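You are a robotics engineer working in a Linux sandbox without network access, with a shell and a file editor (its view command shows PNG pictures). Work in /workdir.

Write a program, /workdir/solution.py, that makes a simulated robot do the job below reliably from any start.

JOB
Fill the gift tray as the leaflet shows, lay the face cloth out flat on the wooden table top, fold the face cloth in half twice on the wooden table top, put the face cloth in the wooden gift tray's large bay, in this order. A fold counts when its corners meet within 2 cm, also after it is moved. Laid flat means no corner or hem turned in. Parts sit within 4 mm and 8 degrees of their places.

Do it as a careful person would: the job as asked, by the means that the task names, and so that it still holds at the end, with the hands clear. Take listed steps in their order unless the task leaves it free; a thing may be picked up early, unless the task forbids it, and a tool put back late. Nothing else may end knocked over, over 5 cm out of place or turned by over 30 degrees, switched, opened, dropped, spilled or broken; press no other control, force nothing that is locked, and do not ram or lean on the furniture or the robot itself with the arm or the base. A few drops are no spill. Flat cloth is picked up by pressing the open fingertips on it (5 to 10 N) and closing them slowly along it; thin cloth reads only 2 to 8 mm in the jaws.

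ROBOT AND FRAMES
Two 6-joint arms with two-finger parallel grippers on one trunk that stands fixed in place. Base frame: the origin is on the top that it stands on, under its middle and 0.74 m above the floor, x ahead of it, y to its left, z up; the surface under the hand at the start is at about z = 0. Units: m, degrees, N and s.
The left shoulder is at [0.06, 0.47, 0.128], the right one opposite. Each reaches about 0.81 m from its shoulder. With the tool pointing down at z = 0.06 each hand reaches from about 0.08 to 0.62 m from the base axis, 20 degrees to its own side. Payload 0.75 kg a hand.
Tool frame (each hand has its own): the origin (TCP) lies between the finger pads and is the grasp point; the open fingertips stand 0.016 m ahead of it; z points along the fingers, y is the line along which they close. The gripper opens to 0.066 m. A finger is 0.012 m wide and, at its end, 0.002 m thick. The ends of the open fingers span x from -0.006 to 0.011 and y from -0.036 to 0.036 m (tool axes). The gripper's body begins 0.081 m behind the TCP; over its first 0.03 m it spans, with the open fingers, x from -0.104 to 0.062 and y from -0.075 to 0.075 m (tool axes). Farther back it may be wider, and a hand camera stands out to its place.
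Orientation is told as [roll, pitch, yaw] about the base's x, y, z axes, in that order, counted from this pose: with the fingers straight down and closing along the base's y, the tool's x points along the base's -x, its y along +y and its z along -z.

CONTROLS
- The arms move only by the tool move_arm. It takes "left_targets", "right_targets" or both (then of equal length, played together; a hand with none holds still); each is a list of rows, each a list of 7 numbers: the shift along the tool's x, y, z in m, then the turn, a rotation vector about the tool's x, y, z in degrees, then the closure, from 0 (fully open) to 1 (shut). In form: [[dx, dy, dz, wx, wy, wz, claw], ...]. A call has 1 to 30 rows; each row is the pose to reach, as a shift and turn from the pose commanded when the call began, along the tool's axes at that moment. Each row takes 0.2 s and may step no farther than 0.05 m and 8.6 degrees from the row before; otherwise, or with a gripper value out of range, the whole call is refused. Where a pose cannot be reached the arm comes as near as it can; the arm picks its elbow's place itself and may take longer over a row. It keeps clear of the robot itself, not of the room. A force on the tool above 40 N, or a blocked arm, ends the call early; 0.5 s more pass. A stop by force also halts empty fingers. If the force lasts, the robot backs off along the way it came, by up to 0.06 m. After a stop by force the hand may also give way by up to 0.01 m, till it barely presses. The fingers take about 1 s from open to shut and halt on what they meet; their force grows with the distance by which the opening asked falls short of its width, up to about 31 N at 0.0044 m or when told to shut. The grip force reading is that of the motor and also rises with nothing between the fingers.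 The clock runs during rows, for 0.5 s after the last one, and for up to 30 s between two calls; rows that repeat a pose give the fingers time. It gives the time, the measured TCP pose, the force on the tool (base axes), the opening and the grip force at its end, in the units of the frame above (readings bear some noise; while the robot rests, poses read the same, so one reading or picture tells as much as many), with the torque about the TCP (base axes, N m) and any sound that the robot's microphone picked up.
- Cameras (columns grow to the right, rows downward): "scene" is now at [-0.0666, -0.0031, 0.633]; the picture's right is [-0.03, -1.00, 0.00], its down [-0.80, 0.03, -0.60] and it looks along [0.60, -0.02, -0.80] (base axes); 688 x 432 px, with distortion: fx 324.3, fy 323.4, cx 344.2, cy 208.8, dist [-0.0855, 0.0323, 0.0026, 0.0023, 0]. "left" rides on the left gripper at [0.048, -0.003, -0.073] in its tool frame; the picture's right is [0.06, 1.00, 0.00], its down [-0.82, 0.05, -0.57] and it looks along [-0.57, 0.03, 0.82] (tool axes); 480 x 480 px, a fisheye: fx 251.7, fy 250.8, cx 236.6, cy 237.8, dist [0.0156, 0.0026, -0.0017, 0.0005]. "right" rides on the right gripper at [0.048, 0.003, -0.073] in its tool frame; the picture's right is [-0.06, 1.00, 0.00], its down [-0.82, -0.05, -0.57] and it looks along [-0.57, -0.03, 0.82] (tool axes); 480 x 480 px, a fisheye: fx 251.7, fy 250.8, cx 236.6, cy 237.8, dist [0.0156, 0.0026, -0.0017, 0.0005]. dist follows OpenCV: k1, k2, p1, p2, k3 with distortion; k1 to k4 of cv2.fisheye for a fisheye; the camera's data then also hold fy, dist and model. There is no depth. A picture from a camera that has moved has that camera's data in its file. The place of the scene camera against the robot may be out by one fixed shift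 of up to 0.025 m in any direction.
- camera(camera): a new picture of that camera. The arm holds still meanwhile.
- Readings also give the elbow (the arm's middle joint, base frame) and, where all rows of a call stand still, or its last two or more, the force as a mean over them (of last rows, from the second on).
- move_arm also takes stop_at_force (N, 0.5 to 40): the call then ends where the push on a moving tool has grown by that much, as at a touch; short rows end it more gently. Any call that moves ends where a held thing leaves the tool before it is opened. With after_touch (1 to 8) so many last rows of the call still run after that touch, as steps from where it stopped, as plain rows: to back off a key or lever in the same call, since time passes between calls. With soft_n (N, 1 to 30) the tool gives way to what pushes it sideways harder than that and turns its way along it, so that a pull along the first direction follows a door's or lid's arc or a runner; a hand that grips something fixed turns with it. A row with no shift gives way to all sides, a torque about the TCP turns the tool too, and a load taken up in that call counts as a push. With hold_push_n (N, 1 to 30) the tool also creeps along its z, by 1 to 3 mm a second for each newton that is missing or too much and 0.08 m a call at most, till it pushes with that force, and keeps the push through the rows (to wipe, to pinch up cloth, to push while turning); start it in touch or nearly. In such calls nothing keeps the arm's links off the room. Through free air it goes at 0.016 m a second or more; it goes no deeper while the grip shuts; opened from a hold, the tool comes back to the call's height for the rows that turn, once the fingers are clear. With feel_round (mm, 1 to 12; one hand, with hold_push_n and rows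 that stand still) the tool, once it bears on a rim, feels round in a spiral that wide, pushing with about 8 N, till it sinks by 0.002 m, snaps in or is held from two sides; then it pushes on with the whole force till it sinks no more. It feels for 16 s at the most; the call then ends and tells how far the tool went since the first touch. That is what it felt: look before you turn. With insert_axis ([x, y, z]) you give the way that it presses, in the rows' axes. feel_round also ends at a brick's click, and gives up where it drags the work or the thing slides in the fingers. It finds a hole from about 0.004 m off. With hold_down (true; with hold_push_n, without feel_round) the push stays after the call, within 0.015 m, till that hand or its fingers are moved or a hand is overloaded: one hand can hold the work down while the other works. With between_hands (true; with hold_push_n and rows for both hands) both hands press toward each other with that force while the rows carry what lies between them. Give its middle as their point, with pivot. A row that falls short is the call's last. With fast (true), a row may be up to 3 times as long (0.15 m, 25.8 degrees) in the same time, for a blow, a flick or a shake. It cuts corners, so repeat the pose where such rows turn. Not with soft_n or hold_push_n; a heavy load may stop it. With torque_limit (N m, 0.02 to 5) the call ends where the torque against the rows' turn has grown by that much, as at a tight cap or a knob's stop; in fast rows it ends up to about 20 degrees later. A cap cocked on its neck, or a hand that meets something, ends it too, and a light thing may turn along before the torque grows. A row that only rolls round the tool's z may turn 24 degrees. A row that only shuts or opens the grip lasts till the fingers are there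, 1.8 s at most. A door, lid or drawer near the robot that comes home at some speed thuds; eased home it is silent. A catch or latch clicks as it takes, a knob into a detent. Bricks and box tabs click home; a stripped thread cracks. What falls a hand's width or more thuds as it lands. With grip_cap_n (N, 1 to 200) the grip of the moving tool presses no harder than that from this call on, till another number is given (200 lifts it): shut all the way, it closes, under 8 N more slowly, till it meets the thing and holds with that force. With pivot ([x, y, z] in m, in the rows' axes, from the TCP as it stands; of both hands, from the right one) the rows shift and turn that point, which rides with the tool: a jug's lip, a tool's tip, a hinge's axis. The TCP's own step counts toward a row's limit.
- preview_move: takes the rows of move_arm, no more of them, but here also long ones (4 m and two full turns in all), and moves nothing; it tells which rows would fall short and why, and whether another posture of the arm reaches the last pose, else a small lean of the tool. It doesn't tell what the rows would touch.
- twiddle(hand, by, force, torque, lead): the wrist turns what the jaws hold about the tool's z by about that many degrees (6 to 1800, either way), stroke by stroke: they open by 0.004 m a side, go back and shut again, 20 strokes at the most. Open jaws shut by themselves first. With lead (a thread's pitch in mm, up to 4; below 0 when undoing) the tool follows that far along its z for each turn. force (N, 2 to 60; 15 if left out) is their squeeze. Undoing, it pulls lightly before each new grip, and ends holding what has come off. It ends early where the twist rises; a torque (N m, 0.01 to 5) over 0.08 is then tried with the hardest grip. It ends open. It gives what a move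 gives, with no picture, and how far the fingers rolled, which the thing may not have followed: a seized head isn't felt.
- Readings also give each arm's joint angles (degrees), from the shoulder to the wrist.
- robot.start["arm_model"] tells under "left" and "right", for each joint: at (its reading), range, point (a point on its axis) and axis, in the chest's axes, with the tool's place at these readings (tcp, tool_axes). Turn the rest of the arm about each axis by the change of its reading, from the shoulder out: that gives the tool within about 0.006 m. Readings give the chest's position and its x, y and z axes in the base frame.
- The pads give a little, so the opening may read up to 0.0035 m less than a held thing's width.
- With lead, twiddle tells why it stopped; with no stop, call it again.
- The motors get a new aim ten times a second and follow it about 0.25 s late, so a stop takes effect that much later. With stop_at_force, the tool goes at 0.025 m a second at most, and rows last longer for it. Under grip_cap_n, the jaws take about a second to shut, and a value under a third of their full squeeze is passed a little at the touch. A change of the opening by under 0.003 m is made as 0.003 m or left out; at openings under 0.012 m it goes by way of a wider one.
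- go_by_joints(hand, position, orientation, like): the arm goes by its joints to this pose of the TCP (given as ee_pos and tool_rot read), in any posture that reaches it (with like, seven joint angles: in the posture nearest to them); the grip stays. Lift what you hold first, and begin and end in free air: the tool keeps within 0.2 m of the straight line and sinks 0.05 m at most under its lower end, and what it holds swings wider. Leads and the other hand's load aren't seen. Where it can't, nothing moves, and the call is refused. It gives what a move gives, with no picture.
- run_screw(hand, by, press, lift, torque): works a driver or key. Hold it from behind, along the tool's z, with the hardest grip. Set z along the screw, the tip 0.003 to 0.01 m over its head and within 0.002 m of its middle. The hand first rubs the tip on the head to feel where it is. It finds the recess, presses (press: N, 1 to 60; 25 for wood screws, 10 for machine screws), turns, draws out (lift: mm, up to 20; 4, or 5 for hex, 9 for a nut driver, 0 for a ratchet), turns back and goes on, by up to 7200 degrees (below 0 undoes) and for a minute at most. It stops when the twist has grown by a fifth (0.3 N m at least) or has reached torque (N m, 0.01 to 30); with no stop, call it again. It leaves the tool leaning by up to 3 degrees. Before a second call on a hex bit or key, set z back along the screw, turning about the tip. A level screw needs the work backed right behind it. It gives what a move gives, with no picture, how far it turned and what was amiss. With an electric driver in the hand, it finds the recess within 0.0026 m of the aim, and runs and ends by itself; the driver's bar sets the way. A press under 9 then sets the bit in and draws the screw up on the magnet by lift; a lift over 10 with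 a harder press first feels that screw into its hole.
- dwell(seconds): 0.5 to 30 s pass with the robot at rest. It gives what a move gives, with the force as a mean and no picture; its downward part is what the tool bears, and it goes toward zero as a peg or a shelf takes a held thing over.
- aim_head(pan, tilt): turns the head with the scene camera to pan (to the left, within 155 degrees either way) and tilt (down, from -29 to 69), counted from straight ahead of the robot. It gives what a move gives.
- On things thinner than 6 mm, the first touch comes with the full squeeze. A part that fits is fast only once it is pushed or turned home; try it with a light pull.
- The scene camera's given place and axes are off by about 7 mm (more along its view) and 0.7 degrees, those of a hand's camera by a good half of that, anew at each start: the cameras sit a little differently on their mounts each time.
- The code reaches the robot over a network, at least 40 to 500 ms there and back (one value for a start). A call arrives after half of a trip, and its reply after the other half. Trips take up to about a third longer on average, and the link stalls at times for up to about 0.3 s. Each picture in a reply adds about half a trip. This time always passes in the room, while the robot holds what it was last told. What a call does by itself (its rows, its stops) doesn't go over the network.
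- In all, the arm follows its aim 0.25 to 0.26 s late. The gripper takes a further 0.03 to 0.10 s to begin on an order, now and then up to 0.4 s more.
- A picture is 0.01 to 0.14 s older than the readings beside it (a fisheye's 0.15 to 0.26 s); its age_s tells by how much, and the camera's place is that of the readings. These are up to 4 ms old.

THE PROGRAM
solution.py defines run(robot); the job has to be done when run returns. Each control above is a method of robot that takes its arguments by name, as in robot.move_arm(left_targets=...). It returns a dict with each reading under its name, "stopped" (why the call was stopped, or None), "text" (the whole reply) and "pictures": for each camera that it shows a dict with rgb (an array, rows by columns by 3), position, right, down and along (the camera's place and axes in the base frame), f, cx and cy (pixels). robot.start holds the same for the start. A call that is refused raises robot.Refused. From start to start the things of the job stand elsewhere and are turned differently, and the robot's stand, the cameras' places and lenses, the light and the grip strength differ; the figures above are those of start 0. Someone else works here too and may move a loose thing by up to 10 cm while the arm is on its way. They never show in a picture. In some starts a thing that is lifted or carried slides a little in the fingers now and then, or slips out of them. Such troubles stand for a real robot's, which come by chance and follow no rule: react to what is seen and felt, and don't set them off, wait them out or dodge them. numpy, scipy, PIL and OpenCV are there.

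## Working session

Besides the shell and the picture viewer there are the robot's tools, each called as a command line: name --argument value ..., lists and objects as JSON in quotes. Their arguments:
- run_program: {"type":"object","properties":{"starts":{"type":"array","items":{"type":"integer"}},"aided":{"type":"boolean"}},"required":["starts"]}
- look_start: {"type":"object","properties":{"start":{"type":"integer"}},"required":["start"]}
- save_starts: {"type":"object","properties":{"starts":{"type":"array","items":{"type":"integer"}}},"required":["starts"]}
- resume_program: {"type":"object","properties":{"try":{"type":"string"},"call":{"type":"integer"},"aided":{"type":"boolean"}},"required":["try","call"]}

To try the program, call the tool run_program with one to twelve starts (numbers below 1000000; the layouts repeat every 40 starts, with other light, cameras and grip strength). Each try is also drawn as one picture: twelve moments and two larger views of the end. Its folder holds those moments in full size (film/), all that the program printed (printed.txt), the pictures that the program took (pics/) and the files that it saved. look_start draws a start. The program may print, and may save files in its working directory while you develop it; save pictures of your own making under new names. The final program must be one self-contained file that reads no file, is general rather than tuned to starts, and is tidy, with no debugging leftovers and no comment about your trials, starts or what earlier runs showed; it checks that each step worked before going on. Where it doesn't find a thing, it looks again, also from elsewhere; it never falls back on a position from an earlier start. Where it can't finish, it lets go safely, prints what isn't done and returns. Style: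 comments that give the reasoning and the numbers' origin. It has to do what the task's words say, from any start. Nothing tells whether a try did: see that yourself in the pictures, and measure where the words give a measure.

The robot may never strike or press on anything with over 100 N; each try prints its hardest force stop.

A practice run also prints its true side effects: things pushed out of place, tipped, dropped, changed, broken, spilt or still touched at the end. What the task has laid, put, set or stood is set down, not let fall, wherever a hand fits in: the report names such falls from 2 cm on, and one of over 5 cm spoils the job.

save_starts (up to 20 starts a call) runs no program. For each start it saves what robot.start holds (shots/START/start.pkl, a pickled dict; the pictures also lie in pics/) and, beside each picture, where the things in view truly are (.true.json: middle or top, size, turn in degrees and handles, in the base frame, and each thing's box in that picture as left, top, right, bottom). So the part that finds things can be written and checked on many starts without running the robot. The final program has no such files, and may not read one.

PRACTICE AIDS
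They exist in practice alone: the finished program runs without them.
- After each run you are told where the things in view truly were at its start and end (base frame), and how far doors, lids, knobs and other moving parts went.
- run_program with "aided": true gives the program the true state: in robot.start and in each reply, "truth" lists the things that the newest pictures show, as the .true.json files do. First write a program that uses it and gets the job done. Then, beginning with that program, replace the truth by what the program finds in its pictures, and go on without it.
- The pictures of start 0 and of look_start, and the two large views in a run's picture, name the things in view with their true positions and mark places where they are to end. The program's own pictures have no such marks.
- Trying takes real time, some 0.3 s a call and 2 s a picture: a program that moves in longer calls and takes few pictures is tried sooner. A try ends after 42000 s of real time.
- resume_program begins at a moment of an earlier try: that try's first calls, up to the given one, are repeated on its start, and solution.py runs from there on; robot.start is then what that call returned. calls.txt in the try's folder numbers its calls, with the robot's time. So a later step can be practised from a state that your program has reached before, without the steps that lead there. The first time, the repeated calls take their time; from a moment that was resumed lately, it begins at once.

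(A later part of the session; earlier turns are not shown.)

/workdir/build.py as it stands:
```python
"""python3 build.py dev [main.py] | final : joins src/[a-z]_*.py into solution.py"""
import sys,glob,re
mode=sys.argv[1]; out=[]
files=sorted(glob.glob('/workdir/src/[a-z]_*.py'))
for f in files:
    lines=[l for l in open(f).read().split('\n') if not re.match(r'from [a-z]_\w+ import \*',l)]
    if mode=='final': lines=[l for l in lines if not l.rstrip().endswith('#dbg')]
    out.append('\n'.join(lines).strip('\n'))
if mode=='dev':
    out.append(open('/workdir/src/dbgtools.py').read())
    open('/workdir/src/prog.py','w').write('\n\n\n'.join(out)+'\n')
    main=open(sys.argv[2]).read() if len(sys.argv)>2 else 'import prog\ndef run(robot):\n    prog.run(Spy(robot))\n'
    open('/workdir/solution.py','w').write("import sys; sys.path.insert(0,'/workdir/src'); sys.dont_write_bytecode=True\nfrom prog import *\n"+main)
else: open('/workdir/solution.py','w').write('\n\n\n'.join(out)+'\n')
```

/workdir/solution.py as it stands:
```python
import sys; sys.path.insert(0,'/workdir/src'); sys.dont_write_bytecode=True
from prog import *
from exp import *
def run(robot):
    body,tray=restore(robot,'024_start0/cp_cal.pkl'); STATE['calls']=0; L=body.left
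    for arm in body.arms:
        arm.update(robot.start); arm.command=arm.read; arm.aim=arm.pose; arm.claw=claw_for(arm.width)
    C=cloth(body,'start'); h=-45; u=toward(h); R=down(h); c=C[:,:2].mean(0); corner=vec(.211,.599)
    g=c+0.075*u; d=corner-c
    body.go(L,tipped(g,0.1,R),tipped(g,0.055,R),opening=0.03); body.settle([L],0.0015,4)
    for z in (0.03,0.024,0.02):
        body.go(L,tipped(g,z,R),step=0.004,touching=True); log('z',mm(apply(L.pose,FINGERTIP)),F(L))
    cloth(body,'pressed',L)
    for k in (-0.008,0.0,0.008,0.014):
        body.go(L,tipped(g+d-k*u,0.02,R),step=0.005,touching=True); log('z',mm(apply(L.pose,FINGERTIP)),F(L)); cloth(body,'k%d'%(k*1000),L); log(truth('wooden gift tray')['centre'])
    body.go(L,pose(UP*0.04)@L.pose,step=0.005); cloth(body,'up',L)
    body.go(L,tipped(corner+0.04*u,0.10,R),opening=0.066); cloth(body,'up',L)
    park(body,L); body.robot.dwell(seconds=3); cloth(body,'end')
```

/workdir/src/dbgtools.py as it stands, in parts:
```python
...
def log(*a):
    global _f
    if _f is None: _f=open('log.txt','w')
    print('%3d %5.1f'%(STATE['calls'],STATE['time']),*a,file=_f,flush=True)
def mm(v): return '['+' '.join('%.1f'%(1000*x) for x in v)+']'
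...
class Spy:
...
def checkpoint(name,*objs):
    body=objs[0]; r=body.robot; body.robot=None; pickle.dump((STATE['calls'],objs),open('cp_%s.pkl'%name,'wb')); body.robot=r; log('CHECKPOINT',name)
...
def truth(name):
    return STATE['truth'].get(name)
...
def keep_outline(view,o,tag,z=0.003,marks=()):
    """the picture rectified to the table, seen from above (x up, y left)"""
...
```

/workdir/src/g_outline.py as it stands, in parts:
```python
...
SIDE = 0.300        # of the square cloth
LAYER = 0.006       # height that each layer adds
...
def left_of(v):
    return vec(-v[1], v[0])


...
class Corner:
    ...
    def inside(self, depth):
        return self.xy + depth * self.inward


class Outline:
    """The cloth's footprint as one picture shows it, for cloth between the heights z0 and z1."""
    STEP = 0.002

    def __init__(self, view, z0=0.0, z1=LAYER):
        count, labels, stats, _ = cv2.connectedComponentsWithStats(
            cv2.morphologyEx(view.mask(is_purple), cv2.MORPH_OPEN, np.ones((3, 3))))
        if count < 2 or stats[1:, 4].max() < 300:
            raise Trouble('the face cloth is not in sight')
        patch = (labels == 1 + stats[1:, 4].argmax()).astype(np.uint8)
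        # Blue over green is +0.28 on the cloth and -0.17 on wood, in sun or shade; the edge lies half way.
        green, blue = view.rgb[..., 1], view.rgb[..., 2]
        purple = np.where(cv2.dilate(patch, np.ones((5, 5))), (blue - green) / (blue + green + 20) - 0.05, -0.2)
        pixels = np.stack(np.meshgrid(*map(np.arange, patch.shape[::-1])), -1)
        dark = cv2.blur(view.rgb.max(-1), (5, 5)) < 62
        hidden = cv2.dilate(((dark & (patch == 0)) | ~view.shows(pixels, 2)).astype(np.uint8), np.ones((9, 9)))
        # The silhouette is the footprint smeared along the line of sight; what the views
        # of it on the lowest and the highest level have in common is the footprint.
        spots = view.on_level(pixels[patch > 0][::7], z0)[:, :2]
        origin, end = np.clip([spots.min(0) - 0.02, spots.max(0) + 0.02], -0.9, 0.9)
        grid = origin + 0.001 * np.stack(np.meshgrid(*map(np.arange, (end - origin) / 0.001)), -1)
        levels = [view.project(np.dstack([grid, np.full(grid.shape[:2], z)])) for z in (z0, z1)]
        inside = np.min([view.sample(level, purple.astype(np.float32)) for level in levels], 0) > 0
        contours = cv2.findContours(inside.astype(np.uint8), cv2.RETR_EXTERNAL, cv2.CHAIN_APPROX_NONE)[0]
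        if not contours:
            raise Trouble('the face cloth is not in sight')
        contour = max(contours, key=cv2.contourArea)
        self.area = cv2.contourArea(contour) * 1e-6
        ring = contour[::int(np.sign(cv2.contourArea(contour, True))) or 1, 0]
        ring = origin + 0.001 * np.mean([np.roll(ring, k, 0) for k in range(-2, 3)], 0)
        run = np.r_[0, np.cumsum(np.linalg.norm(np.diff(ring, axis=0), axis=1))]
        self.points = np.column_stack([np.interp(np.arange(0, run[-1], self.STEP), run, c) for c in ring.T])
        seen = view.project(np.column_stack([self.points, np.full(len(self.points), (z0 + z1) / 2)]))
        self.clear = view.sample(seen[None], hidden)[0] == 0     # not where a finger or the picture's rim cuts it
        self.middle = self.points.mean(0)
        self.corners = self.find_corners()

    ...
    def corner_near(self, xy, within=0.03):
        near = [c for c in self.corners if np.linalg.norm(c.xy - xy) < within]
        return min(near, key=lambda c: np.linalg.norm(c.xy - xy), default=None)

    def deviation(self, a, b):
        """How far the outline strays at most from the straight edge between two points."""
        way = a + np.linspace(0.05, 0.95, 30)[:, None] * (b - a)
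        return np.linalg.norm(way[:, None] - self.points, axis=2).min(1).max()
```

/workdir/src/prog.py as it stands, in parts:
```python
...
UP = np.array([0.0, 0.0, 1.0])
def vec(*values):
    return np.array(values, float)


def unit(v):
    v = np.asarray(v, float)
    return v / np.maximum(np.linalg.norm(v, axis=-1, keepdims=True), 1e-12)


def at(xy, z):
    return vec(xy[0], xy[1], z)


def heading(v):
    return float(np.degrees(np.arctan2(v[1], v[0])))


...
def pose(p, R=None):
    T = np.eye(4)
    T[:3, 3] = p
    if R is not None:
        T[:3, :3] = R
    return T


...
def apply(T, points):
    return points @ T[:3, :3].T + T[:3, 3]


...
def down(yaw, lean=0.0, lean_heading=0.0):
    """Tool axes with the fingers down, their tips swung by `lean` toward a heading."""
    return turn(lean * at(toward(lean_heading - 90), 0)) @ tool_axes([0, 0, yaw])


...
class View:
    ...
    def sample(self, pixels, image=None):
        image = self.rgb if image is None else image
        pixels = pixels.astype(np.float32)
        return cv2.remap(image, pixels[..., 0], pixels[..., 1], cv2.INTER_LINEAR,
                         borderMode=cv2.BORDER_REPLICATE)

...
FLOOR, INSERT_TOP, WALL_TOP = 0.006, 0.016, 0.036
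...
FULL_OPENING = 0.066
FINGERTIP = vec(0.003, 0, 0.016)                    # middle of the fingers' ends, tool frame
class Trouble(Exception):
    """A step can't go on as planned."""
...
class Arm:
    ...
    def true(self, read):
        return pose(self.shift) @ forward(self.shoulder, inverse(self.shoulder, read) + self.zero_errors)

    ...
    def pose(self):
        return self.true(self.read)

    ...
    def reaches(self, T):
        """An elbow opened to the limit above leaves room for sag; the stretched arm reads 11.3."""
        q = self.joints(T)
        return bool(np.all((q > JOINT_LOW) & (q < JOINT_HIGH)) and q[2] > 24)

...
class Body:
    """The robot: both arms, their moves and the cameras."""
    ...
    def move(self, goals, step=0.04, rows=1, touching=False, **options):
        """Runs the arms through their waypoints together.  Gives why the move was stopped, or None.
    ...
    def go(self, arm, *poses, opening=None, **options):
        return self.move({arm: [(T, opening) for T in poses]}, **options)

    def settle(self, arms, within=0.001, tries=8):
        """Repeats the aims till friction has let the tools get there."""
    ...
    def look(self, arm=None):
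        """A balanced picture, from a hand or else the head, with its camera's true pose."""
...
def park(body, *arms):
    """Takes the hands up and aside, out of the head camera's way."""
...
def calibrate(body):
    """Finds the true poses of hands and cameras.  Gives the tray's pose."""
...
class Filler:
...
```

```bash
cd /workdir; cat src/dev0.py; cat tmp/t2.py; cat tmp/mont.py
```

```text
"""Exploration helpers (not part of the final program)."""
import numpy as np, time, pickle, cv2
from scipy.spatial.transform import Rotation as Ro
R0=np.diag([-1.,1,-1])
def rot(rpy): return Ro.from_euler('xyz',rpy,degrees=True).as_matrix()@R0
def rpy(R): return Ro.from_matrix(R@R0).as_euler('xyz',degrees=True)
def A(*a): return np.array(a,float)
np.set_printoptions(precision=4,suppress=True,linewidth=200)
class Bot:
    def __init__(s,robot):
        s.r=robot; s.last=robot.start; st=robot.start
        s.cmd={h:(np.array(st[h+'_ee_pos']),rot(st[h+'_tool_rot'])) for h in('left','right')}
        s.claw={h:(0. if st[h+'_grip_width']>0.06 else 1. if st[h+'_grip_width']<0.012 else 1-st[h+'_grip_width']/.066) for h in('left','right')}
        s.f=open('log.txt','w'); s.t0=time.time(); s.n=0; s.shots=[]
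    def log(s,*a): print(*a,file=s.f,flush=True)
    def pos(s,h): return np.array(s.last[h+'_ee_pos'])
    def R(s,h): return rot(s.last[h+'_tool_rot'])
    def sync(s,h): s.cmd[h]=(s.pos(h),s.R(h))
    def show(s,h,tag=''):
        r=s.last
        s.log(f"{tag:10s} t={r['time']:.1f} w={time.time()-s.t0:.0f} {h[0]} cmd",s.cmd[h][0],'p',s.pos(h),r[h+'_tool_rot'],'F',r[h+'_force'],'w',r[h+'_grip_width'],r[h+'_finger_force'],(r['stopped'] or '')[:200])
    def rows(s,path,tag='',**kw):
        n=len(next(iter(path.values())))
        for h,PP in path.items():
            for p,R,c in PP:
                q,d=ik(h,p,R)
                if q is None or d>0.602 or q[4]>124 or abs(q[5])>172: s.log('!!! reach',h,p,rpy(R),q,d); raise RuntimeError('reach')
        for i in range(0,n,30):
            args={}
            for h,P in path.items():
                p0,Ra=s.cmd[h]
                args[h+'_targets']=[[*map(float,Ra.T@(p-p0)),*map(float,Ro.from_matrix(Ra.T@R).as_rotvec(degrees=True)),float(c)] for p,R,c in P[i:i+30]]
            s.last=s.r.move_arm(**args,**kw); s.n+=1
            for h,P in path.items():
                p,R,c=P[i:i+30][-1]; s.cmd[h]=(p,R); s.claw[h]=c
            if s.last['stopped']: break
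        for h in path: s.show(h,tag)
        extra=[l for l in s.last['text'].split('\n') if not l.startswith(('time','left_','right_','chest','head','left joints','right joints'))]
        if extra and not s.last['stopped']: s.log('    ',extra)
        if s.last['stopped'] or 'hold_push_n' in kw:
            for h in path:
                p,R=s.cmd[h]; ax=R[:,2] if 'hold_push_n' in kw else A(0,0,-1)
                s.cmd[h]=(p+ax*(ax@(s.pos(h)-p)+(0.008 if 'hold_push_n' in kw else 0)),R)
        return s.last
    def go(s,tag='',step=0.03,turn=7,n=1,kw={},**T):
        """T: hand=[(p,R,claw),...] waypoints"""
        T={h:(v if isinstance(v,list) else [v]) for h,v in T.items()}
        cur={h:(*s.cmd[h],s.claw[h]) for h in T}; path={h:[] for h in T}
        for k in range(len(next(iter(T.values())))):
            tg={}
            for h in T:
                w=tuple(T[h][k])+(None,)*(3-len(T[h][k]))
                tg[h]=tuple(cur[h][i] if w[i] is None else (np.array(w[i],float) if i<2 else w[i]) for i in range(3))
            m=n
            for h in T:
                m=max(m,int(np.ceil(np.linalg.norm(tg[h][0]-cur[h][0])/step)),int(np.ceil(np.degrees(Ro.from_matrix(cur[h][1].T@tg[h][1]).magnitude())/turn)))
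            for h in T:
                w=Ro.from_matrix(cur[h][1].T@tg[h][1]).as_rotvec()
                for j in range(1,m+1):
                    u=j/m; path[h].append((cur[h][0]+(tg[h][0]-cur[h][0])*u,cur[h][1]@Ro.from_rotvec(w*u).as_matrix(),cur[h][2]+(tg[h][2]-cur[h][2])*u))
            cur=tg
        return s.rows(path,tag,**kw)
    def cam(s,c,tag=''):
        r=s.r.camera(camera=c); p=r['pictures'][c]; s.n+=1
        s.shots.append(dict(cam=c,tag=tag,pic=p,truth=r.get('truth'),read={k:v for k,v in s.last.items() if k not in('pictures','truth','text')}))
        pickle.dump(s.shots,open('shots.pkl','wb'))
        if r.get('truth'): s.truth={t['name']:t for t in r['truth']}
        return p
    def cloth(s,tag=''):
        s.cam('scene',tag); t=s.truth.get('face cloth')
        if t is None: s.log('cloth unseen'); return None
        s.log('  CLOTH',tag,t['own_corners'],t['top_z'],t['lies_open']); return np.array(t['own_corners'])

    def reach(s,it=1,**T):
        """closed loop on the readings"""
        for k in range(it):
            s.go('fix',**{h:(s.cmd[h][0]+(np.array(p)-s.pos(h)),) for h,p in T.items()})
def unit(v): v=np.array(v,float); return v/np.linalg.norm(v)
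def P(xy,z): return A(xy[0],xy[1],z)
def ang(v): return np.degrees(np.arctan2(v[1],v[0]))
def down(yaw,lean=0,toward=0):
    """fingers lean by `lean` degrees toward the heading `toward`"""
    t=np.radians(toward); return Ro.from_rotvec(np.radians(lean)*A(np.sin(t),-np.cos(t),0)).as_matrix()@rot([0,0,yaw])
SH={'left':A(.06,.47,.128),'right':A(.06,-.47,.128)}
L1,L2,L3,BEND=np.hypot(.06,.3),.3,.2,np.arctan2(.06,.3)
def Ry(a): return Ro.from_rotvec([0,a,0]).as_matrix()
def Rz(a): return Ro.from_rotvec([0,0,a]).as_matrix()
def Rx(a): return Ro.from_rotvec([a,0,0]).as_matrix()
TOOL=np.array([[0,0,1.],[0,1,0],[-1,0,0]])
def fk(h,q):
    q=np.radians(q); R=Rz(q[0])@Ry(q[1]); p=SH[h]+R@A(.06,0,.3)
    R=R@Ry(q[2]-np.pi/2); p=p+R@A(L2,0,0); R=R@Rx(q[3])@Ry(q[4])@Rx(q[5])
    return p+R@A(L3,0,0),R@TOOL
def ik(h,p,R):
    w=p-L3*R[:,2]-SH[h]; r=np.hypot(w[0],w[1]); d=np.linalg.norm(w)
    if d>L1+L2-1e-4: return None,d
    q0=np.arctan2(w[1],w[0]); el=np.arctan2(w[2],r)
    a=np.arccos((L1**2+d*d-L2**2)/(2*L1*d)); bb=np.arccos((L2**2+d*d-L1**2)/(2*L2*d))
    q1=np.pi/2-(el+a)-BEND; q2=np.pi/2-q1+(bb-el)
    M=(Rz(q0)@Ry(q1+q2-np.pi/2)).T@R@TOOL.T
    q4=np.arccos(np.clip(M[0,0],-1,1)); q3=np.arctan2(M[1,0],-M[2,0]); q5=np.arctan2(M[0,1],M[0,2])
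    return np.degrees([q0,q1,q2,q3,q4,q5]),d
def readq(h,r):
    j=r[h+'_joint angles']; s=-1 if h=='left' else 1
    return A(s*j[0],j[1],j[3],s*j[4],j[5],s*j[6])

def pinch(b,T,op=0.3,f=7,hi=0.1,pic=False,n=5,gap=0.004):
    b.go('over',**{h:[(P(g,hi),R,op),(P(g,0.04),R,op)] for h,(g,R) in T.items()})
    b.reach(**{h:P(g,0.038) for h,(g,R) in T.items()})
    for h in T:
        b.go('touch',step=0.004,**{h:(b.cmd[h][0]-A(0,0,0.045),)},kw=dict(stop_at_force=5))
        if pic: b.cam(h,'touch')
    b.go('pinch',n=n,**{h:(None,None,1-gap/0.066) for h in T},kw=dict(hold_push_n=f))
    if pic:
        for h in T: b.cam(h,'pinched')
def park(b):
    b.go('park',step=0.045,left=(A(0.25,0.38,0.2),down(0),0),right=(A(0.25,-0.42,0.2),down(0),0))
def resync(b):
    for h,p in(('left',A(0.25,0.38,0.2)),('right',A(0.25,-0.42,0.2))):
        b.last=b.r.go_by_joints(hand=h,position=list(p),orientation=[0,0,0]); b.cmd[h]=(p,down(0)); b.show(h,'joints')

def pinch(b,T,op=0.4,f=7,hi=0.08,pic=False,n=4,gap=0.004,cap=12):
    b.go('over',**{h:[(P(g,hi),R,op),(P(g,0.04),R,op)] for h,(g,R) in T.items()})
    b.reach(**{h:P(g,0.038) for h,(g,R) in T.items()})
    for h in T:
        b.go('touch',step=0.004,**{h:(b.cmd[h][0]-A(0,0,0.045),)},kw=dict(stop_at_force=5))
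        if pic: b.cam(h,'touch')
    b.go('pinch',n=n,**{h:(None,None,1-gap/0.066) for h in T},kw=dict(hold_push_n=f,grip_cap_n=cap))
    if pic:
        for h in T: b.cam(h,'pinched')
def parked(robot):
    b=Bot(robot); b.cmd['left']=(A(0.25,0.38,0.2),down(0)); b.cmd['right']=(A(0.25,-0.42,0.2),down(0)); return b
def rel(b,C): b.log('   REL',((C-C[3])*1000).round().astype(int).tolist(),C[3]); return C
def outline(b,z=0.005):
    """cloth outline points in the table plane from the last scene shot, shifted so that truth c3 fits"""
    p=b.shots[-1]['pic']; im=p['rgb'].astype(int); m=((im[...,2]-im[...,1]>12)&(im[...,2]>im[...,0])).astype(np.uint8)
    cs=max(cv2.findContours(m,cv2.RETR_EXTERNAL,cv2.CHAIN_APPROX_NONE)[0],key=cv2.contourArea)[:,0].astype(float)
    K=np.array([[p['f'],0,p['cx']],[0,p['fy'],p['cy']],[0,0,1]]); u=cv2.undistortPoints(cs[:,None],K,np.array(p['dist']))[:,0]
    d=u[:,:1]*p['right']+u[:,1:]*p['down']+p['along']; return (p['position']+d*((z-p['position'][2])/d[:,2:]))[:,:2]
def carry(robot,g,o,yaw,L=0.13,op=0.0,f=7,cap=14,zend=0.035,opn=0.15,ctr=A(.243,-.004),lean=0,over=0.0):
    b=parked(robot); h='left'; g=A(*g); o=unit(o)
    C=rel(b,b.cloth('fold2'))
    bay=A(0.31,0.502); R=down(yaw)
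    pinch(b,{h:(g,R)},op=op,pic=True,gap=0.0,f=f,n=5,cap=cap); rel(b,b.cloth('pinched'))
    top=L+0.075
    b.go('lift',step=0.02,left=[(P(g-o*0.03,0.1),),(P(g-o*0.07+A(0,.03),top),)]); rel(b,b.cloth('lifted'))
    robot.aim_head(pan=30,tilt=55)
    e=bay+(g-ctr)
    b.go('carry',step=0.03,left=(P(e-o*(0.85*L+over),top),))
    b.go('lay',step=0.015,left=[(P(e-o*(0.85*L+over),L+0.035),),(P(e-o*0.22*L,0.08),),(P(e,zend),)]); rel(b,b.cloth('laid')); b.cam(h,'laid')
    b.go('open',left=(None,None,opn)); b.cam(h,'open')
    b.go('up',step=.005,left=(P(e,0.08),)); b.cam(h,'up'); b.go('away',left=(A(.25,.62,.2),)); rel(b,b.cloth('end'))
import sys,os,glob,json; sys.path.insert(0,'/workdir/src'); os.makedirs('/workdir/runs/000_off',exist_ok=True); os.chdir('/workdir/runs/000_off')
for f in glob.glob('k*'): os.remove(f)
from prog import *
for s in range(40):
    st=pickle.load(open(f'/workdir/shots/{s}/start.pkl','rb')); v=balance(View(st['pictures']['scene']))
    C=np.array([t for t in json.load(open(f'/workdir/shots/{s}/pics/000_scene.true.json'))['things'] if t['name']=='face cloth'][0]['own_corners'])
    t=time.time(); o=Outline(v); STATE['calls']=s
    if s<8: keep_outline(v,o,'o',marks=C)
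    print(s,'%.3f %.2f'%(o.area,o.clear.mean()),[(int(np.linalg.norm(C[:,:2]-c.xy,axis=1).argmin()),int(1000*np.linalg.norm(C[:,:2]-c.xy,axis=1).min()),int(c.angle),round(c.rough*1000,1)) for c in o.corners],'%.1f'%(time.time()-t)) if s%3==0 else 0
import pickle,sys,cv2,numpy as np,glob
# usage: mont.py run [idx,idx..] [cols] [height]
run=sorted(glob.glob(f'/workdir/runs/{sys.argv[1]}*'))[-1]
S=pickle.load(open(run+'/shots.pkl','rb'))
idx=range(len(S)) if len(sys.argv)<3 or sys.argv[2]=='all' else eval(sys.argv[2])
cols=int(sys.argv[3]) if len(sys.argv)>3 else 4
H=int(sys.argv[4]) if len(sys.argv)>4 else 400
ims=[]
for i in idx:
    s=S[i]; im=s['pic']['rgb'][:,:,::-1].copy()
    if s['cam']=='scene': im=im[20:400,170:620] if 'full' not in sys.argv else im
    else: im=cv2.rotate(im,cv2.ROTATE_180)
    W=int(H*1.1); k=min(H/im.shape[0],W/im.shape[1]); im=cv2.resize(im,None,fx=k,fy=k,interpolation=cv2.INTER_CUBIC if k>1 else cv2.INTER_AREA)
    o=np.zeros((H,W,3),np.uint8); o[:im.shape[0],:im.shape[1]]=im[:H,:W]
    cv2.putText(o,f"{i} {s['tag']}",(4,18),0,.6,(0,255,255),2); ims.append(o)
while len(ims)%cols: ims.append(np.zeros_like(ims[0]))
cv2.imwrite('/workdir/tmp/m.png',np.vstack([np.hstack(ims[i:i+cols]) for i in range(0,len(ims),cols)]))
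```

View /workdir/start0/pics/000_scene.png

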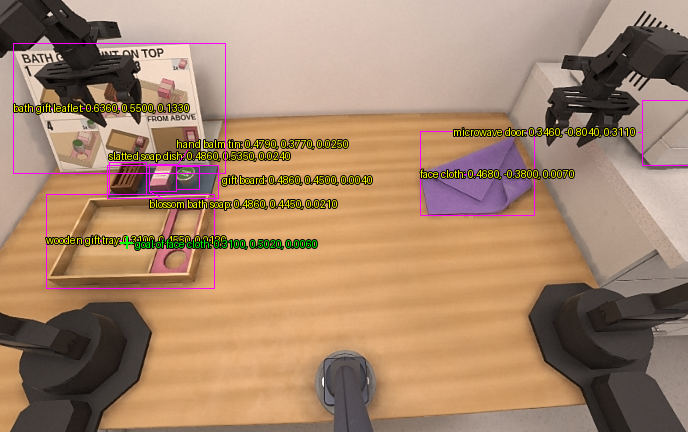

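```bash
cd /workdir; python3 tmp/mont.py 009 "[0,1,2,3]" 4 380; cp tmp/m.png tmp/a.png; grep -E "CLOTH" runs/009_start0/log.txt | head -4; grep -E "CLOTH|REL" runs/016_start0/log.txt runs/017_start0/log.txt | cut -c1-250; python3 - <<'E'
import json,numpy as np
for s in range(0,40,1):
    t=[t for t in json.load(open(f'/workdir/shots/{s}/pics/000_scene.true.json'))['things'] if t['name']=='face cloth'][0]
    C=np.array(t['own_corners']); d=C[1]-C[3]
    if s%3==0: print(s,C[:,:2].round(3).tolist(),'diag %.0f'%np.degrees(np.arctan2(d[1],d[0])))
E
```

```text
  CLOTH start [[0.454, -0.43, 0.008], [0.617, -0.527, 0.024], [0.384, -0.352, 0.008], [0.354, -0.215, 0.003]] 0.026 0.63
  CLOTH dragged [[0.188, -0.196, 0.003], [0.459, -0.275, 0.023], [0.268, -0.053, 0.009], [0.262, 0.084, 0.008]] 0.026 0.67
  CLOTH hang [[0.408, -0.164, 0.302], [0.458, -0.187, 0.089], [0.467, 0.105, 0.064], [0.415, 0.122, 0.304]] 0.334 0.15
  CLOTH flat [[0.153, -0.163, 0.003], [0.451, -0.183, 0.003], [0.455, 0.119, 0.003], [0.168, 0.133, 0.006]] 0.009 0.99
runs/016_start0/log.txt:  CLOTH flat [[0.153, -0.163, 0.003], [0.451, -0.183, 0.003], [0.455, 0.119, 0.003], [0.168, 0.133, 0.006]] 0.009 0.99
runs/016_start0/log.txt:  CLOTH pinched [[0.17, -0.174, 0.003], [0.44, -0.175, 0.005], [0.439, 0.115, 0.004], [0.171, 0.128, 0.005]] 0.017 0.96
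runs/016_start0/log.txt:  CLOTH down [[0.173, -0.175, 0.003], [0.203, -0.163, 0.019], [0.204, 0.135, 0.021], [0.171, 0.128, 0.006]] 0.033 0.48
runs/016_start0/log.txt:  CLOTH fold1 [[0.172, -0.174, 0.003], [0.168, -0.163, 0.023], [0.171, 0.138, 0.018], [0.17, 0.128, 0.003]] 0.029 0.52
runs/016_start0/log.txt:  CLOTH pinched [[0.176, -0.182, 0.003], [0.169, -0.17, 0.022], [0.17, 0.128, 0.018], [0.17, 0.117, 0.003]] 0.028 0.52
runs/016_start0/log.txt:  CLOTH down [[0.171, -0.183, 0.003], [0.166, -0.172, 0.019], [0.17, 0.128, 0.018], [0.17, 0.117, 0.003]] 0.025 0.52
runs/016_start0/log.txt:  CLOTH fold2 [[0.171, -0.183, 0.003], [0.166, -0.172, 0.019], [0.197, 0.119, 0.011], [0.167, 0.11, 0.005]] 0.034 0.51
runs/016_start0/log.txt:   REL [[4, -293, -2], [-1, -282, 14], [30, 9, 6], [0, 0, 0]] [0.167 0.11  0.005]
runs/017_start0/log.txt:  CLOTH fold1 [[0.172, -0.174, 0.003], [0.168, -0.163, 0.023], [0.171, 0.138, 0.018], [0.17, 0.128, 0.003]] 0.029 0.52
runs/017_start0/log.txt:  CLOTH shifted [[0.17, -0.219, 0.003], [0.166, -0.207, 0.022], [0.167, 0.092, 0.018], [0.166, 0.081, 0.003]] 0.025 0.52
runs/017_start0/log.txt:  CLOTH pinched [[0.185, -0.226, 0.008], [0.17, -0.218, 0.031], [0.166, 0.076, 0.018], [0.166, 0.065, 0.003]] 0.032 0.5
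runs/017_start0/log.txt:  CLOTH down [[0.17, 0.011, 0.026], [0.164, 0.062, 0.046], [0.165, 0.075, 0.014], [0.166, 0.064, 0.003]] 0.063 0.28
runs/017_start0/log.txt:  CLOTH fold2 [[0.169, 0.067, 0.024], [0.163, 0.079, 0.014], [0.165, 0.075, 0.008], [0.166, 0.064, 0.003]] 0.046 0.28
runs/017_start0/log.txt:   REL [[3, 3, 21], [-3, 15, 11], [-1, 11, 5], [0, 0, 0]] [0.166 0.064 0.003]
0 [[0.454, -0.43], [0.617, -0.527], [0.384, -0.352], [0.354, -0.215]] diag -50
3 [[0.391, -0.378], [0.556, -0.472], [0.319, -0.301], [0.287, -0.164]] diag -49
6 [[0.391, -0.401], [0.554, -0.497], [0.32, -0.323], [0.289, -0.185]] diag -50
9 [[0.348, -0.389], [0.478, -0.527], [0.301, -0.294], [0.31, -0.154]] diag -66
12 [[0.455, -0.408], [0.614, -0.511], [0.387, -0.327], [0.363, -0.189]] diag -52
15 [[0.474, -0.381], [0.634, -0.483], [0.406, -0.3], [0.381, -0.162]] diag -52
18 [[0.474, -0.393], [0.636, -0.491], [0.404, -0.315], [0.374, -0.177]] diag -50
21 [[0.467, -0.433], [0.652, -0.47], [0.374, -0.383], [0.3, -0.264]] diag -30
24 [[0.447, -0.435], [0.611, -0.529], [0.374, -0.358], [0.342, -0.222]] diag -49
27 [[0.489, -0.398], [0.663, -0.473], [0.409, -0.33], [0.361, -0.198]] diag -42
30 [[0.372, -0.4], [0.506, -0.533], [0.323, -0.306], [0.328, -0.166]] diag -64
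33 [[0.414, -0.529], [0.6, -0.563], [0.32, -0.48], [0.244, -0.362]] diag -29
36 [[0.415, -0.4], [0.537, -0.544], [0.374, -0.302], [0.391, -0.163]] diag -69
39 [[0.369, -0.445], [0.546, -0.51], [0.285, -0.381], [0.23, -0.252]] diag -39
```

View /workdir/tmp/a.png

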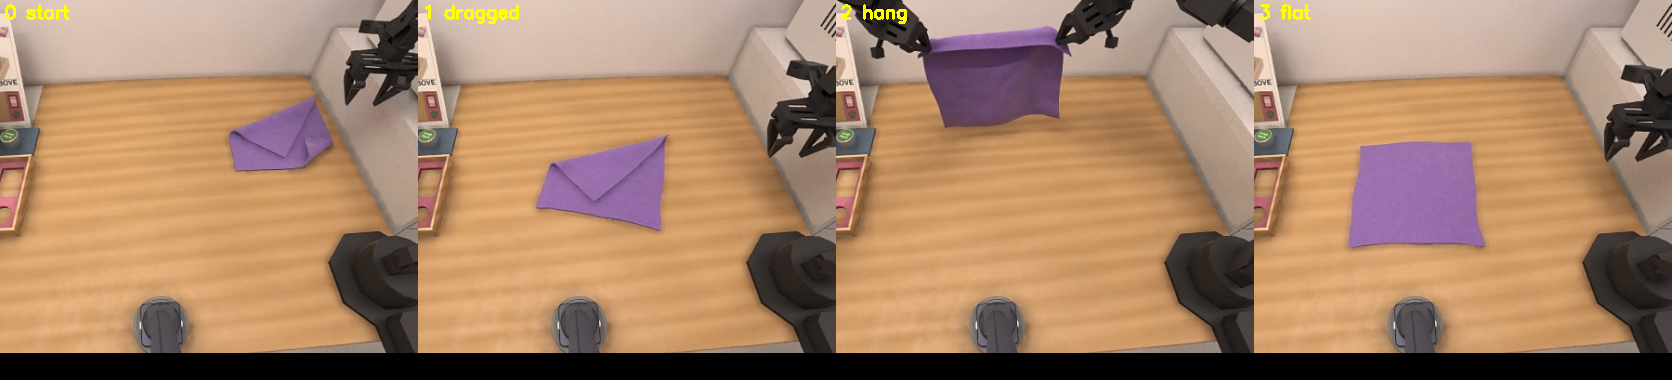

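```bash
cd /workdir; python3 - <<'E'
import re
s=open('src/g_outline.py').read()
s=s.replace('''    """The cloth's footprint as one picture shows it, for cloth between the heights z0 and z1."""''','''    """The cloth's footprint as one picture shows it, for cloth between the heights z0 and z1.

    Only the part within `reach` of `around`, along x and y, is traced.
    """''')
s=s.replace("def __init__(self, view, z0=0.0, z1=LAYER):","def __init__(self, view, z0=0.0, z1=LAYER, around=(0.3, 0.0), reach=0.8):")
s=s.replace("origin, end = np.clip([spots.min(0) - 0.02, spots.max(0) + 0.02], -0.9, 0.9)",
"origin, end = np.clip([spots.min(0) - 0.02, spots.max(0) + 0.02], vec(*around) - reach, vec(*around) + reach)\n        if min(end - origin) < 0.02:\n            raise Trouble('the face cloth is not where it was')")
s=s.replace("""        self.clear = view.sample(seen[None], hidden)[0] == 0     # not where a finger or the picture's rim cuts it
""","""        # It isn't the cloth's own edge where a finger or a border cuts it off.
        self.clear = (view.sample(seen[None], hidden)[0] == 0) & (np.abs(self.points - around).max(1) < reach - 0.003)
""")
s+='''
    def extent(self, origin, direction, within):
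        """How far the outline reaches from `origin` along `direction`, in a strip of half-width `within`."""
        along, across = (self.points - origin) @ direction, (self.points - origin) @ left_of(direction)
        strip = (np.abs(across) < within) & (along > 0)
        if (strip & self.clear).sum() < within / self.STEP:
            raise Trouble("the face cloth's edge is hidden")
        return np.median(along[strip & self.clear])
'''
open('src/g_outline.py','w').write(s)
E
cat > src/h_cloth.py <<'E'
from g_outline import *
# ----------------------------------------------------------------------------
# The cloth: spread, folded toward the robot, folded from right to left, laid in the bay.
# ----------------------------------------------------------------------------
WORK_Y = -0.06              # middle line of the spread cloth: both hands reach all that they must from there
STAGE = vec(0.27, 0.04)     # where a corner is dragged to, within reach of both hands
PINCH_PUSH, PINCH_FORCE = 7, 14     # the full squeeze would leave lasting tucks; under 12 N the jaws stall
HOVER = 0.07                # the fingertips' height for a look from the hand
# Round the second fold the outer layer's way is longer by pi times the layers' spacing, some 22 mm.
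# Shifting the first fold's upper layer by half of that shares it out between the two ends.
STAGGER = 0.011


def tips_at(xy, z, R):
    """The tool's pose that puts the middle of the fingertips there."""
    return pose(at(xy, z), R) @ pose(-FINGERTIP)


def tips_of(T):
    return apply(T, FINGERTIP)


class Folder:
    def __init__(self, body, filler):
        self.body, self.filler = body, filler
        self.left, self.right = body.arms

    # ---- seeing ----

    def overview(self, layers=1):
        park(self.body, *self.body.arms)
        view = self.body.look()
        outline = Outline(view, 0, layers * LAYER)
        note_cloth('over', view, outline)  #dbg
        return outline

    def close_up(self, arm, around, layers=1, floor=0.0, reach=0.11):
        view = self.body.look(arm)
        outline = Outline(view, floor, floor + layers * LAYER, around, reach)
        note_cloth(arm.side, view, outline)  #dbg
        return outline

    def corner_from(self, arm, xy, layers=1, floor=0.0):
        """The corner near xy as the hand itself sees it: its own errors then drop out of its moves."""
        corner = self.close_up(arm, xy, layers, floor).corner_near(xy)
        if corner is None:
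            raise Trouble("the face cloth's corner is not where it was")
        log('corner', arm.side, mm(corner.xy), 'from guess', mm(corner.xy - xy), '%.0f %.1f' % (corner.angle, 1000 * corner.rough))  #dbg
        return corner

    # ---- gripping ----

    def hover(self, spots, opening):
        """Brings the fingertips over their spots, {arm: (xy, yaw)}."""
        self.body.move({arm: [(tips_at(xy, z, down(yaw)), opening) for z in (0.13, HOVER)]
                        for arm, (xy, yaw) in spots.items()})

    def pinch(self, spots, layers=1, push=PINCH_PUSH):
        """Presses the open fingertips on their spots and shuts them.  Gives where they came down."""
        body, landed = self.body, {}
        body.move({arm: [(tips_at(xy, z, down(yaw)), None) for z in (0.05, 0.014 + layers * LAYER)]
                   for arm, (xy, yaw) in spots.items()})
        body.settle(list(spots), 0.0015, 4)
        for arm, (xy, yaw) in spots.items():
            body.go(arm, tips_at(xy, -0.012, down(yaw)), step=0.004, stop_at_force=5, touching=True)
            landed[arm] = tips_of(arm.pose)[:2]
            log('landed', arm.side, mm(landed[arm] - xy), mm(tips_of(arm.pose)[2:]))  #dbg
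        body.move({arm: [(None, 0)] for arm in spots}, rows=5, hold_push_n=push, grip_cap_n=PINCH_FORCE)
        for arm in spots: log('pinched', arm.side, 'w %.4f' % arm.width, mm(tips_of(arm.pose) - at(landed[arm], 0)))  #dbg
        self.check_hold(spots)
        return landed

    def check_hold(self, arms):
        if any(arm.width < 0.002 for arm in arms):      # one pinched layer reads 4 to 6 mm
            raise Trouble('the face cloth is not in the fingers')

    def carry(self, paths, step=0.025):
        """Moves the hands that hold the cloth through their poses, {arm: [pose, ...]}."""
        stopped = self.body.move({arm: [(T, None) for T in path] for arm, path in paths.items()}, step)
        self.check_hold(paths)
        if stopped:
            raise Trouble('a move with the face cloth was stopped')

    def release(self, arms, opening, step=0.025):
        self.body.move({arm: [(None, opening)] for arm in arms}, touching=True)
        self.body.move({arm: [(pose(UP * 0.06) @ arm.aim, None)] for arm in arms}, step)

    def take_corners(self, corners):
        """Pinches corners, {arm: corner}, 35 mm along their diagonals and across these."""
        def spots():
            return {arm: (c.inside(0.035), heading(c.inward)) for arm, c in corners.items()}

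        self.hover(spots(), 0.04)
        corners = {arm: self.corner_from(arm, c.xy) for arm, c in corners.items()}
        self.pinch(spots())

    # ---- spreading ----

    def drag(self, corner):
        """Pulls the cloth by a corner to where both hands reach it."""
        arm = self.right
        self.take_corners({arm: corner})
        R = arm.aim[:3, :3]
        self.carry({arm: [tips_at(tips_of(arm.aim), 0.025, R), tips_at(STAGE, 0.025, R), tips_at(STAGE, 0.006, R)]}, 0.03)
        self.release([arm], 0.046)

    def spread(self, first, second):
        """Lifts the cloth by two neighbouring corners till it hangs, and lays it down toward the robot."""
        self.take_corners({self.left: first, self.right: second})
        # x, z and lean of the TCP; the lean lets the arms reach high enough.
        way = ((0.27, 0.075, 0), (0.44, 0.315, 40), (0.44, 0.265, 40), (0.27, 0.065, 20), (0.19, 0.032, 0), (0.185, 0.021, 0))
        self.carry({arm: [pose((x, WORK_Y + side * 0.128, z), down(-45 * side, lean, -45 * side)) for x, z, lean in way]
                    for arm, side in ((self.left, 1), (self.right, -1))})
        self.release(self.body.arms, 0.046)

    def free_edges(self, outline):
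        """Pairs of corners that have one whole edge of the cloth between them, counter-clockwise."""
        return [(a, b) for a in outline.corners for b in outline.corners
                if abs(np.linalg.norm(b.xy - a.xy) - SIDE + 0.005) < 0.025
                and min(a.edges[0] @ unit(b.xy - a.xy), b.edges[1] @ unit(a.xy - b.xy)) > 0.9
                and outline.deviation(a.xy, b.xy) < 0.02]

    def can_take(self, arm, corner):
        return all(arm.reaches(tips_at(corner.inside(0.035), z, down(heading(corner.inward)))) for z in (0, 0.13))

    def flatten(self):
        """Gives the corners of the flat cloth, counter-clockwise from the near left one."""
        for _ in range(8):
            outline = self.overview()
            edges = sorted(self.free_edges(outline), key=lambda e: -unit(e[1].xy - e[0].xy) @ (0, -1))
            log('flatten', len(outline.corners), len(edges), '%.4f' % outline.area)  #dbg
            if len(edges) == 4:
                first = outline.corners.index(edges[0][0])
                return [c.xy for c in outline.corners[first:] + outline.corners[:first]]
            edges = [(a, b) for a, b in edges if (b.xy - a.xy)[1] < -0.1
                     and self.can_take(self.left, a) and self.can_take(self.right, b)]
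            corners = [c for c in outline.corners if self.can_take(self.right, c)]
            if edges:
                self.spread(*edges[0])
            elif corners:
                self.drag(min(corners, key=lambda c: c.inward @ unit(STAGE - c.xy)))
        raise Trouble('the face cloth is not laid flat')

    # ---- folding ----

    def swing(self, starts, ends, stations):
        """Carries the held edge over an arc; stations are (share of the way, the fingertips' height)."""
        self.carry({arm: [tips_at(starts[arm] + u * (ends[arm] - starts[arm]), z, arm.aim[:3, :3]) for u, z in stations]
                    for arm in starts})

    def fold_first(self, corners):
        """Both hands bring the far edge onto the near one."""
        near, far = ({self.left: corners[i], self.right: corners[j]} for i, j in ((0, 1), (3, 2)))
        inward, opening = {self.left: -1, self.right: 1}, 0.04

        def axes(edge):
            along = unit(edge[self.left] - edge[self.right])
            return along, -left_of(along)

        def spots():        # the outer finger comes down just beside the hem, the inner one on the cloth
            along, ahead = axes(far)
            return {arm: (xy + 0.02 * inward[arm] * along - 0.014 * ahead, heading(inward[arm] * along))
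                    for arm, xy in far.items()}

        self.hover(spots(), opening)
        far = {arm: self.corner_from(arm, xy).xy for arm, xy in far.items()}
        landed = self.pinch(spots())
        # The inner finger doesn't slip on the cloth, so the point that it came down on is what the jaws hold.
        held = {arm: np.array(axes(far)) @ (landed[arm] - far[arm]) - (0, opening / 2) for arm in far}
        note_head(self.body, 'pinched1')  #dbg

        def ends():
            along, ahead = axes(near)
            return {arm: near[arm] + (held[arm][0] + STAGGER) * along - held[arm][1] * ahead for arm in near}

        near = {arm: xy + 0.012 * axes(near)[1] for arm, xy in near.items()}    # the pinch draws the cloth along
        self.swing(landed, ends(), ((0.05, 0.03), (0.25, 0.08), (0.5, 0.095), (0.7, 0.08)))
        near = {arm: self.corner_from(arm, xy).xy for arm, xy in near.items()}
        self.swing(landed, ends(), ((1, 0.028), (1, 0.012)))
        self.body.settle(self.body.arms, 0.0015, 3)
        for arm in near: log('fold1 held', mm(held[arm]), 'end err', mm(tips_of(arm.pose) - at(ends()[arm], 0.012)))  #dbg
        self.release(self.body.arms, 0.046)
        return near[self.left], near[self.right]

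    def fold_second(self, open_left, open_right):
        """The right hand brings the middle of the right end, both layers, onto the left end."""
        arm, opening = self.right, 0.053
        along = unit(open_left - open_right)
        ahead = -left_of(along)
        right_end, left_end = open_right + 0.072 * ahead, open_left + 0.072 * ahead + STAGGER * along
        self.hover({arm: (right_end + 0.025 * along, heading(ahead))}, opening)
        inner = right_end + 0.05 * along
        right_end = inner - self.close_up(arm, right_end, 2).extent(inner, -along, 0.015) * along
        [landed] = self.pinch({arm: (right_end + 0.025 * along, heading(ahead))}, 2).values()
        hem = (landed - right_end) @ along + opening / 2
        note_head(self.body, 'pinched2')  #dbg
        left_end += ((landed - right_end) @ ahead) * ahead - 0.012 * along
        self.swing({arm: landed}, {arm: left_end - hem * along}, ((0.05, 0.03), (0.25, 0.08), (0.55, 0.09)))
        inner = left_end - 0.03 * along
        left_end = inner + self.close_up(arm, left_end, 2).extent(inner, along, 0.02) * along
        self.swing({arm: landed}, {arm: left_end - hem * along}, ((0.75, 0.072), (1, 0.038), (1, 0.02)))
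        self.body.settle([arm], 0.0015, 3)
        log('fold2 hem %.1f' % (1000 * hem), 'left end', mm(left_end), 'end err', mm(tips_of(arm.pose) - at(left_end - hem * along, 0.02)))  #dbg
        self.release([arm], FULL_OPENING)
        return left_end - 0.072 * ahead, unit(ahead - along)

    # ---- into the tray ----

    def bay_corner(self):
        """The nearer corner between the bay's high walls, and the diagonal from it."""
        tray = self.filler.tray
        side = np.sign(tray[0, 1])
        return apply(tray, vec(-0.144, -0.099 * side, 0))[:2], tray[:2, :2] @ unit((1, side))

    def stow(self, xy, inward):
        """Takes the four corners between the jaws, so that no layer can slide, and lays the stack in the bay."""
        arm, depth = self.left, 0.032
        self.hover({arm: (xy + depth * inward, heading(inward))}, FULL_OPENING)
        xy = self.corner_from(arm, xy, 4).xy
        start = xy + depth * inward
        self.pinch({arm: (start, heading(inward))}, 4, push=4)
        corner, diagonal = self.bay_corner()
        end, R, R1 = corner + (depth + 0.018) * diagonal, down(heading(inward)), down(heading(diagonal))
        # It is peeled up toward its far corner, and laid down the other way round.
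        self.carry({arm: [tips_at(start + 0.01 * inward, 0.06, R), tips_at(start + 0.06 * inward, 0.15, R),
                          tips_at(start + 0.11 * inward + (0, 0.05), 0.25, R), tips_at((0.28, 0.13), 0.29, R),
                          tips_at(end + 0.17 * diagonal, 0.29, R1)]}, 0.022)
        self.carry({arm: [tips_at(end + ahead * diagonal, z, R1) for ahead, z in
                          ((0.17, 0.20), (0.10, 0.15), (0.03, 0.06), (0, 0.025), (0, 0.012))]}, 0.014)
        self.release([arm], 0.05, 0.006)
        return end - depth * diagonal

    def square_up(self, xy):
        """Slides the stack into the bay's corner, whose walls line its layers up."""
        body, arm = self.body, self.left
        corner, diagonal = self.bay_corner()
        R = down(heading(diagonal))
        xy = self.corner_from(arm, xy, 4, FLOOR).xy
        start = xy + 0.08 * diagonal
        end = start + corner - xy - 0.008 * diagonal
        body.go(arm, tips_at(start, 0.055, R), opening=0.03)
        body.go(arm, *[tips_at(spot, FLOOR + 0.014, R) for spot in (start, end)], step=0.005, touching=True)
        body.go(arm, pose(UP * 0.04) @ arm.pose, step=0.005)
E
cat >> src/dbgtools.py <<'E'
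def true_corners():
    t=truth('face cloth'); return None if t is None else np.array(t['own_corners'])
def note_cloth(tag,view,o):
    C=true_corners(); keep_outline(view,o,tag,marks=[] if C is None else C)
    if C is not None:
        near=[(int(np.linalg.norm(C[:,:2]-c.xy,axis=1).argmin()),c) for c in o.corners]
        log('  see',tag,'area %.4f'%o.area,' '.join('c%d%s'%(i,mm(c.xy-C[i,:2])) for i,c in near),'| true',(C*1000).round().astype(int).tolist(),truth('face cloth').get('lies_open'))
def note_head(body,tag):
    v=body.look()
    try: note_cloth(tag,v,Outline(v))
    except Trouble: pass
def rel(tag):
    C=true_corners(); D=max(np.linalg.norm(a[:2]-b[:2]) for a in C for b in C); t=truth('face cloth')
    log('REL',tag,((C-C[3])*1000).round().astype(int)[:3].tolist(),mm(C[3]),'max %.0f'%(D*1000),'top',t['top_z'],t.get('lies_open'))
E
cat > tmp/main_cloth.py <<'E'
def run(robot):
    body=Body(Spy(robot)); tray=calibrate(body); checkpoint('cal',body,tray)
    f=Folder(body,Filler(body,tray))
    try:
        c=f.flatten(); rel('flat'); checkpoint('flat',body,f,c)
        e=f.fold_first(c); f.overview(2); rel('fold1'); checkpoint('fold1',body,f,e)
        e=f.fold_second(*e); f.overview(4); rel('fold2'); checkpoint('fold2',body,f,e)
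        xy=f.stow(*e); checkpoint('stowed',body,f,xy)
        body.look(body.left); rel('stowed')
        f.square_up(xy); f.overview(5); rel('end')
    except Trouble as t:
        log('TROUBLE',t); body.look()
E
python3 build.py dev tmp/main_cloth.py && python3 -c "import solution"
```

```text
(no output)
```

run_program --starts '[0,33,36]' --aided true

```text
start 0: the program ran to its end; ended at 69 s after 44 calls; force stops 0; side effects: face cloth is still touched; picture: runs/030_start0/film.png
truly, at the start (base frame, m): wooden gift tray middle [0.31, 0.455, 0.018], turned -90.0 degrees; slatted soap dish middle [0.486, 0.535, 0.024], turned -90.0 degrees; blossom bath soap middle [0.486, 0.445, 0.021], turned -90.0 degrees; hand balm tin middle [0.479, 0.377, 0.025], turned -112.0 degrees; face cloth middle [0.468, -0.38, 0.007], its own corners [[0.454, -0.43, 0.008], [0.617, -0.527, 0.024], [0.384, -0.352, 0.008], [0.354, -0.215, 0.003]], 63% lying open; wooden table top top [0.346, 0.12, 0.0], turned -90.0 degrees; wooden gift tray's large bay top [0.31, 0.502, 0.006], turned -90.0 degrees; gift board middle [0.486, 0.45, 0.004], turned -90.0 degrees; bath gift leaflet middle [0.636, 0.55, 0.133], turned -90.0 degrees; microwave door middle [0.346, -0.804, 0.311], turned to 0.0 degrees (shut 0.0, open 100.0)
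truly, at the end (base frame, m): wooden gift tray middle [0.31, 0.455, 0.018], turned -90.0 degrees; slatted soap dish middle [0.486, 0.535, 0.024], turned -90.0 degrees; blossom bath soap middle [0.486, 0.445, 0.021], turned -90.0 degrees; hand balm tin middle [0.479, 0.377, 0.025], turned -112.0 degrees; face cloth middle [0.464, -0.379, 0.006], its own corners [[0.332, -0.497, 0.003], [0.613, -0.527, 0.023], [0.385, -0.346, 0.009], [0.356, -0.211, 0.003]], 65% lying open; wooden table top top [0.346, 0.12, 0.0], turned -90.0 degrees; wooden gift tray's large bay top [0.31, 0.502, 0.006], turned -90.0 degrees; gift board middle [0.486, 0.45, 0.004], turned -90.0 degrees
truly, parts that move: microwave door turns from 0 (shut) to 100 (open) degrees: 0 at the start, 0 to 0 on the way, 0 at the end

start 33: the program ran to its end; ended at 102 s after 60 calls; force stops 0; side effects: face cloth is still touched; picture: runs/030_start33/film.png
truly, at the start (base frame, m): wooden gift tray middle [0.316, 0.34, 0.018], turned -90.0 degrees; slatted soap dish middle [0.486, 0.435, 0.024], turned -90.0 degrees; blossom bath soap middle [0.476, 0.332, 0.021], turned 104.0 degrees; hand balm tin middle [0.468, 0.232, 0.025], turned -146.0 degrees; face cloth middle [0.409, -0.477, 0.007], its own corners [[0.414, -0.529, 0.008], [0.6, -0.563, 0.024], [0.32, -0.48, 0.008], [0.244, -0.362, 0.003]], 62% lying open; wooden table top top [0.346, 0.02, 0.0], turned -90.0 degrees; wooden gift tray's large bay top [0.316, 0.387, 0.006], turned -90.0 degrees; gift board middle [0.486, 0.35, 0.004], turned -90.0 degrees
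truly, at the end (base frame, m): wooden gift tray middle [0.316, 0.34, 0.018], turned -90.0 degrees; slatted soap dish middle [0.486, 0.435, 0.024], turned -90.0 degrees; blossom bath soap middle [0.476, 0.332, 0.021], turned 104.0 degrees; hand balm tin middle [0.468, 0.232, 0.025], turned -146.0 degrees; face cloth middle [0.305, -0.118, 0.007], its own corners [[0.154, -0.192, 0.023], [0.393, -0.307, 0.022], [0.241, -0.062, 0.009], [0.256, 0.056, 0.019]], 61% lying open; wooden gift tray's large bay top [0.316, 0.387, 0.006], turned -90.0 degrees; gift board middle [0.486, 0.35, 0.004], turned -90.0 degrees
truly, parts that move: microwave door turns from 0 (shut) to 100 (open) degrees: 0 at the start, 0 to 0 on the way, 0 at the end

start 36: the program ran to its end; ended at 77 s after 44 calls; force stops 0; side effects: face cloth is still touched; picture: runs/030_start36/film.png
truly, at the start (base frame, m): wooden gift tray middle [0.316, 0.44, 0.018], turned -90.0 degrees; slatted soap dish middle [0.486, 0.535, 0.024], turned -90.0 degrees; blossom bath soap middle [0.486, 0.445, 0.021], turned -90.0 degrees; hand balm tin middle [0.471, 0.298, 0.022], turned -163.0 degrees; face cloth middle [0.444, -0.357, 0.007], its own corners [[0.415, -0.4, 0.008], [0.537, -0.544, 0.024], [0.374, -0.302, 0.008], [0.391, -0.163, 0.003]], 62% lying open; wooden table top top [0.346, 0.12, 0.0], turned -90.0 degrees; wooden gift tray's large bay top [0.316, 0.487, 0.006], turned -90.0 degrees; gift board middle [0.486, 0.45, 0.004], turned -90.0 degrees; bath gift leaflet middle [0.636, 0.55, 0.133], turned -90.0 degrees
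truly, at the end (base frame, m): wooden gift tray middle [0.316, 0.44, 0.018], turned -90.0 degrees; slatted soap dish middle [0.486, 0.535, 0.024], turned -90.0 degrees; blossom bath soap middle [0.486, 0.445, 0.021], turned -90.0 degrees; hand balm tin middle [0.471, 0.298, 0.022], turned -163.0 degrees; face cloth middle [0.442, -0.353, 0.006], its own corners [[0.278, -0.42, 0.003], [0.532, -0.543, 0.023], [0.378, -0.295, 0.009], [0.395, -0.158, 0.004]], 65% lying open; wooden table top top [0.346, 0.12, 0.0], turned -90.0 degrees; wooden gift tray's large bay top [0.316, 0.487, 0.006], turned -90.0 degrees; gift board middle [0.486, 0.45, 0.004], turned -90.0 degrees
truly, parts that move: microwave door turns from 0 (shut) to 100 (open) degrees: 0 at the start, 0 to 0 on the way, 0 at the end
```

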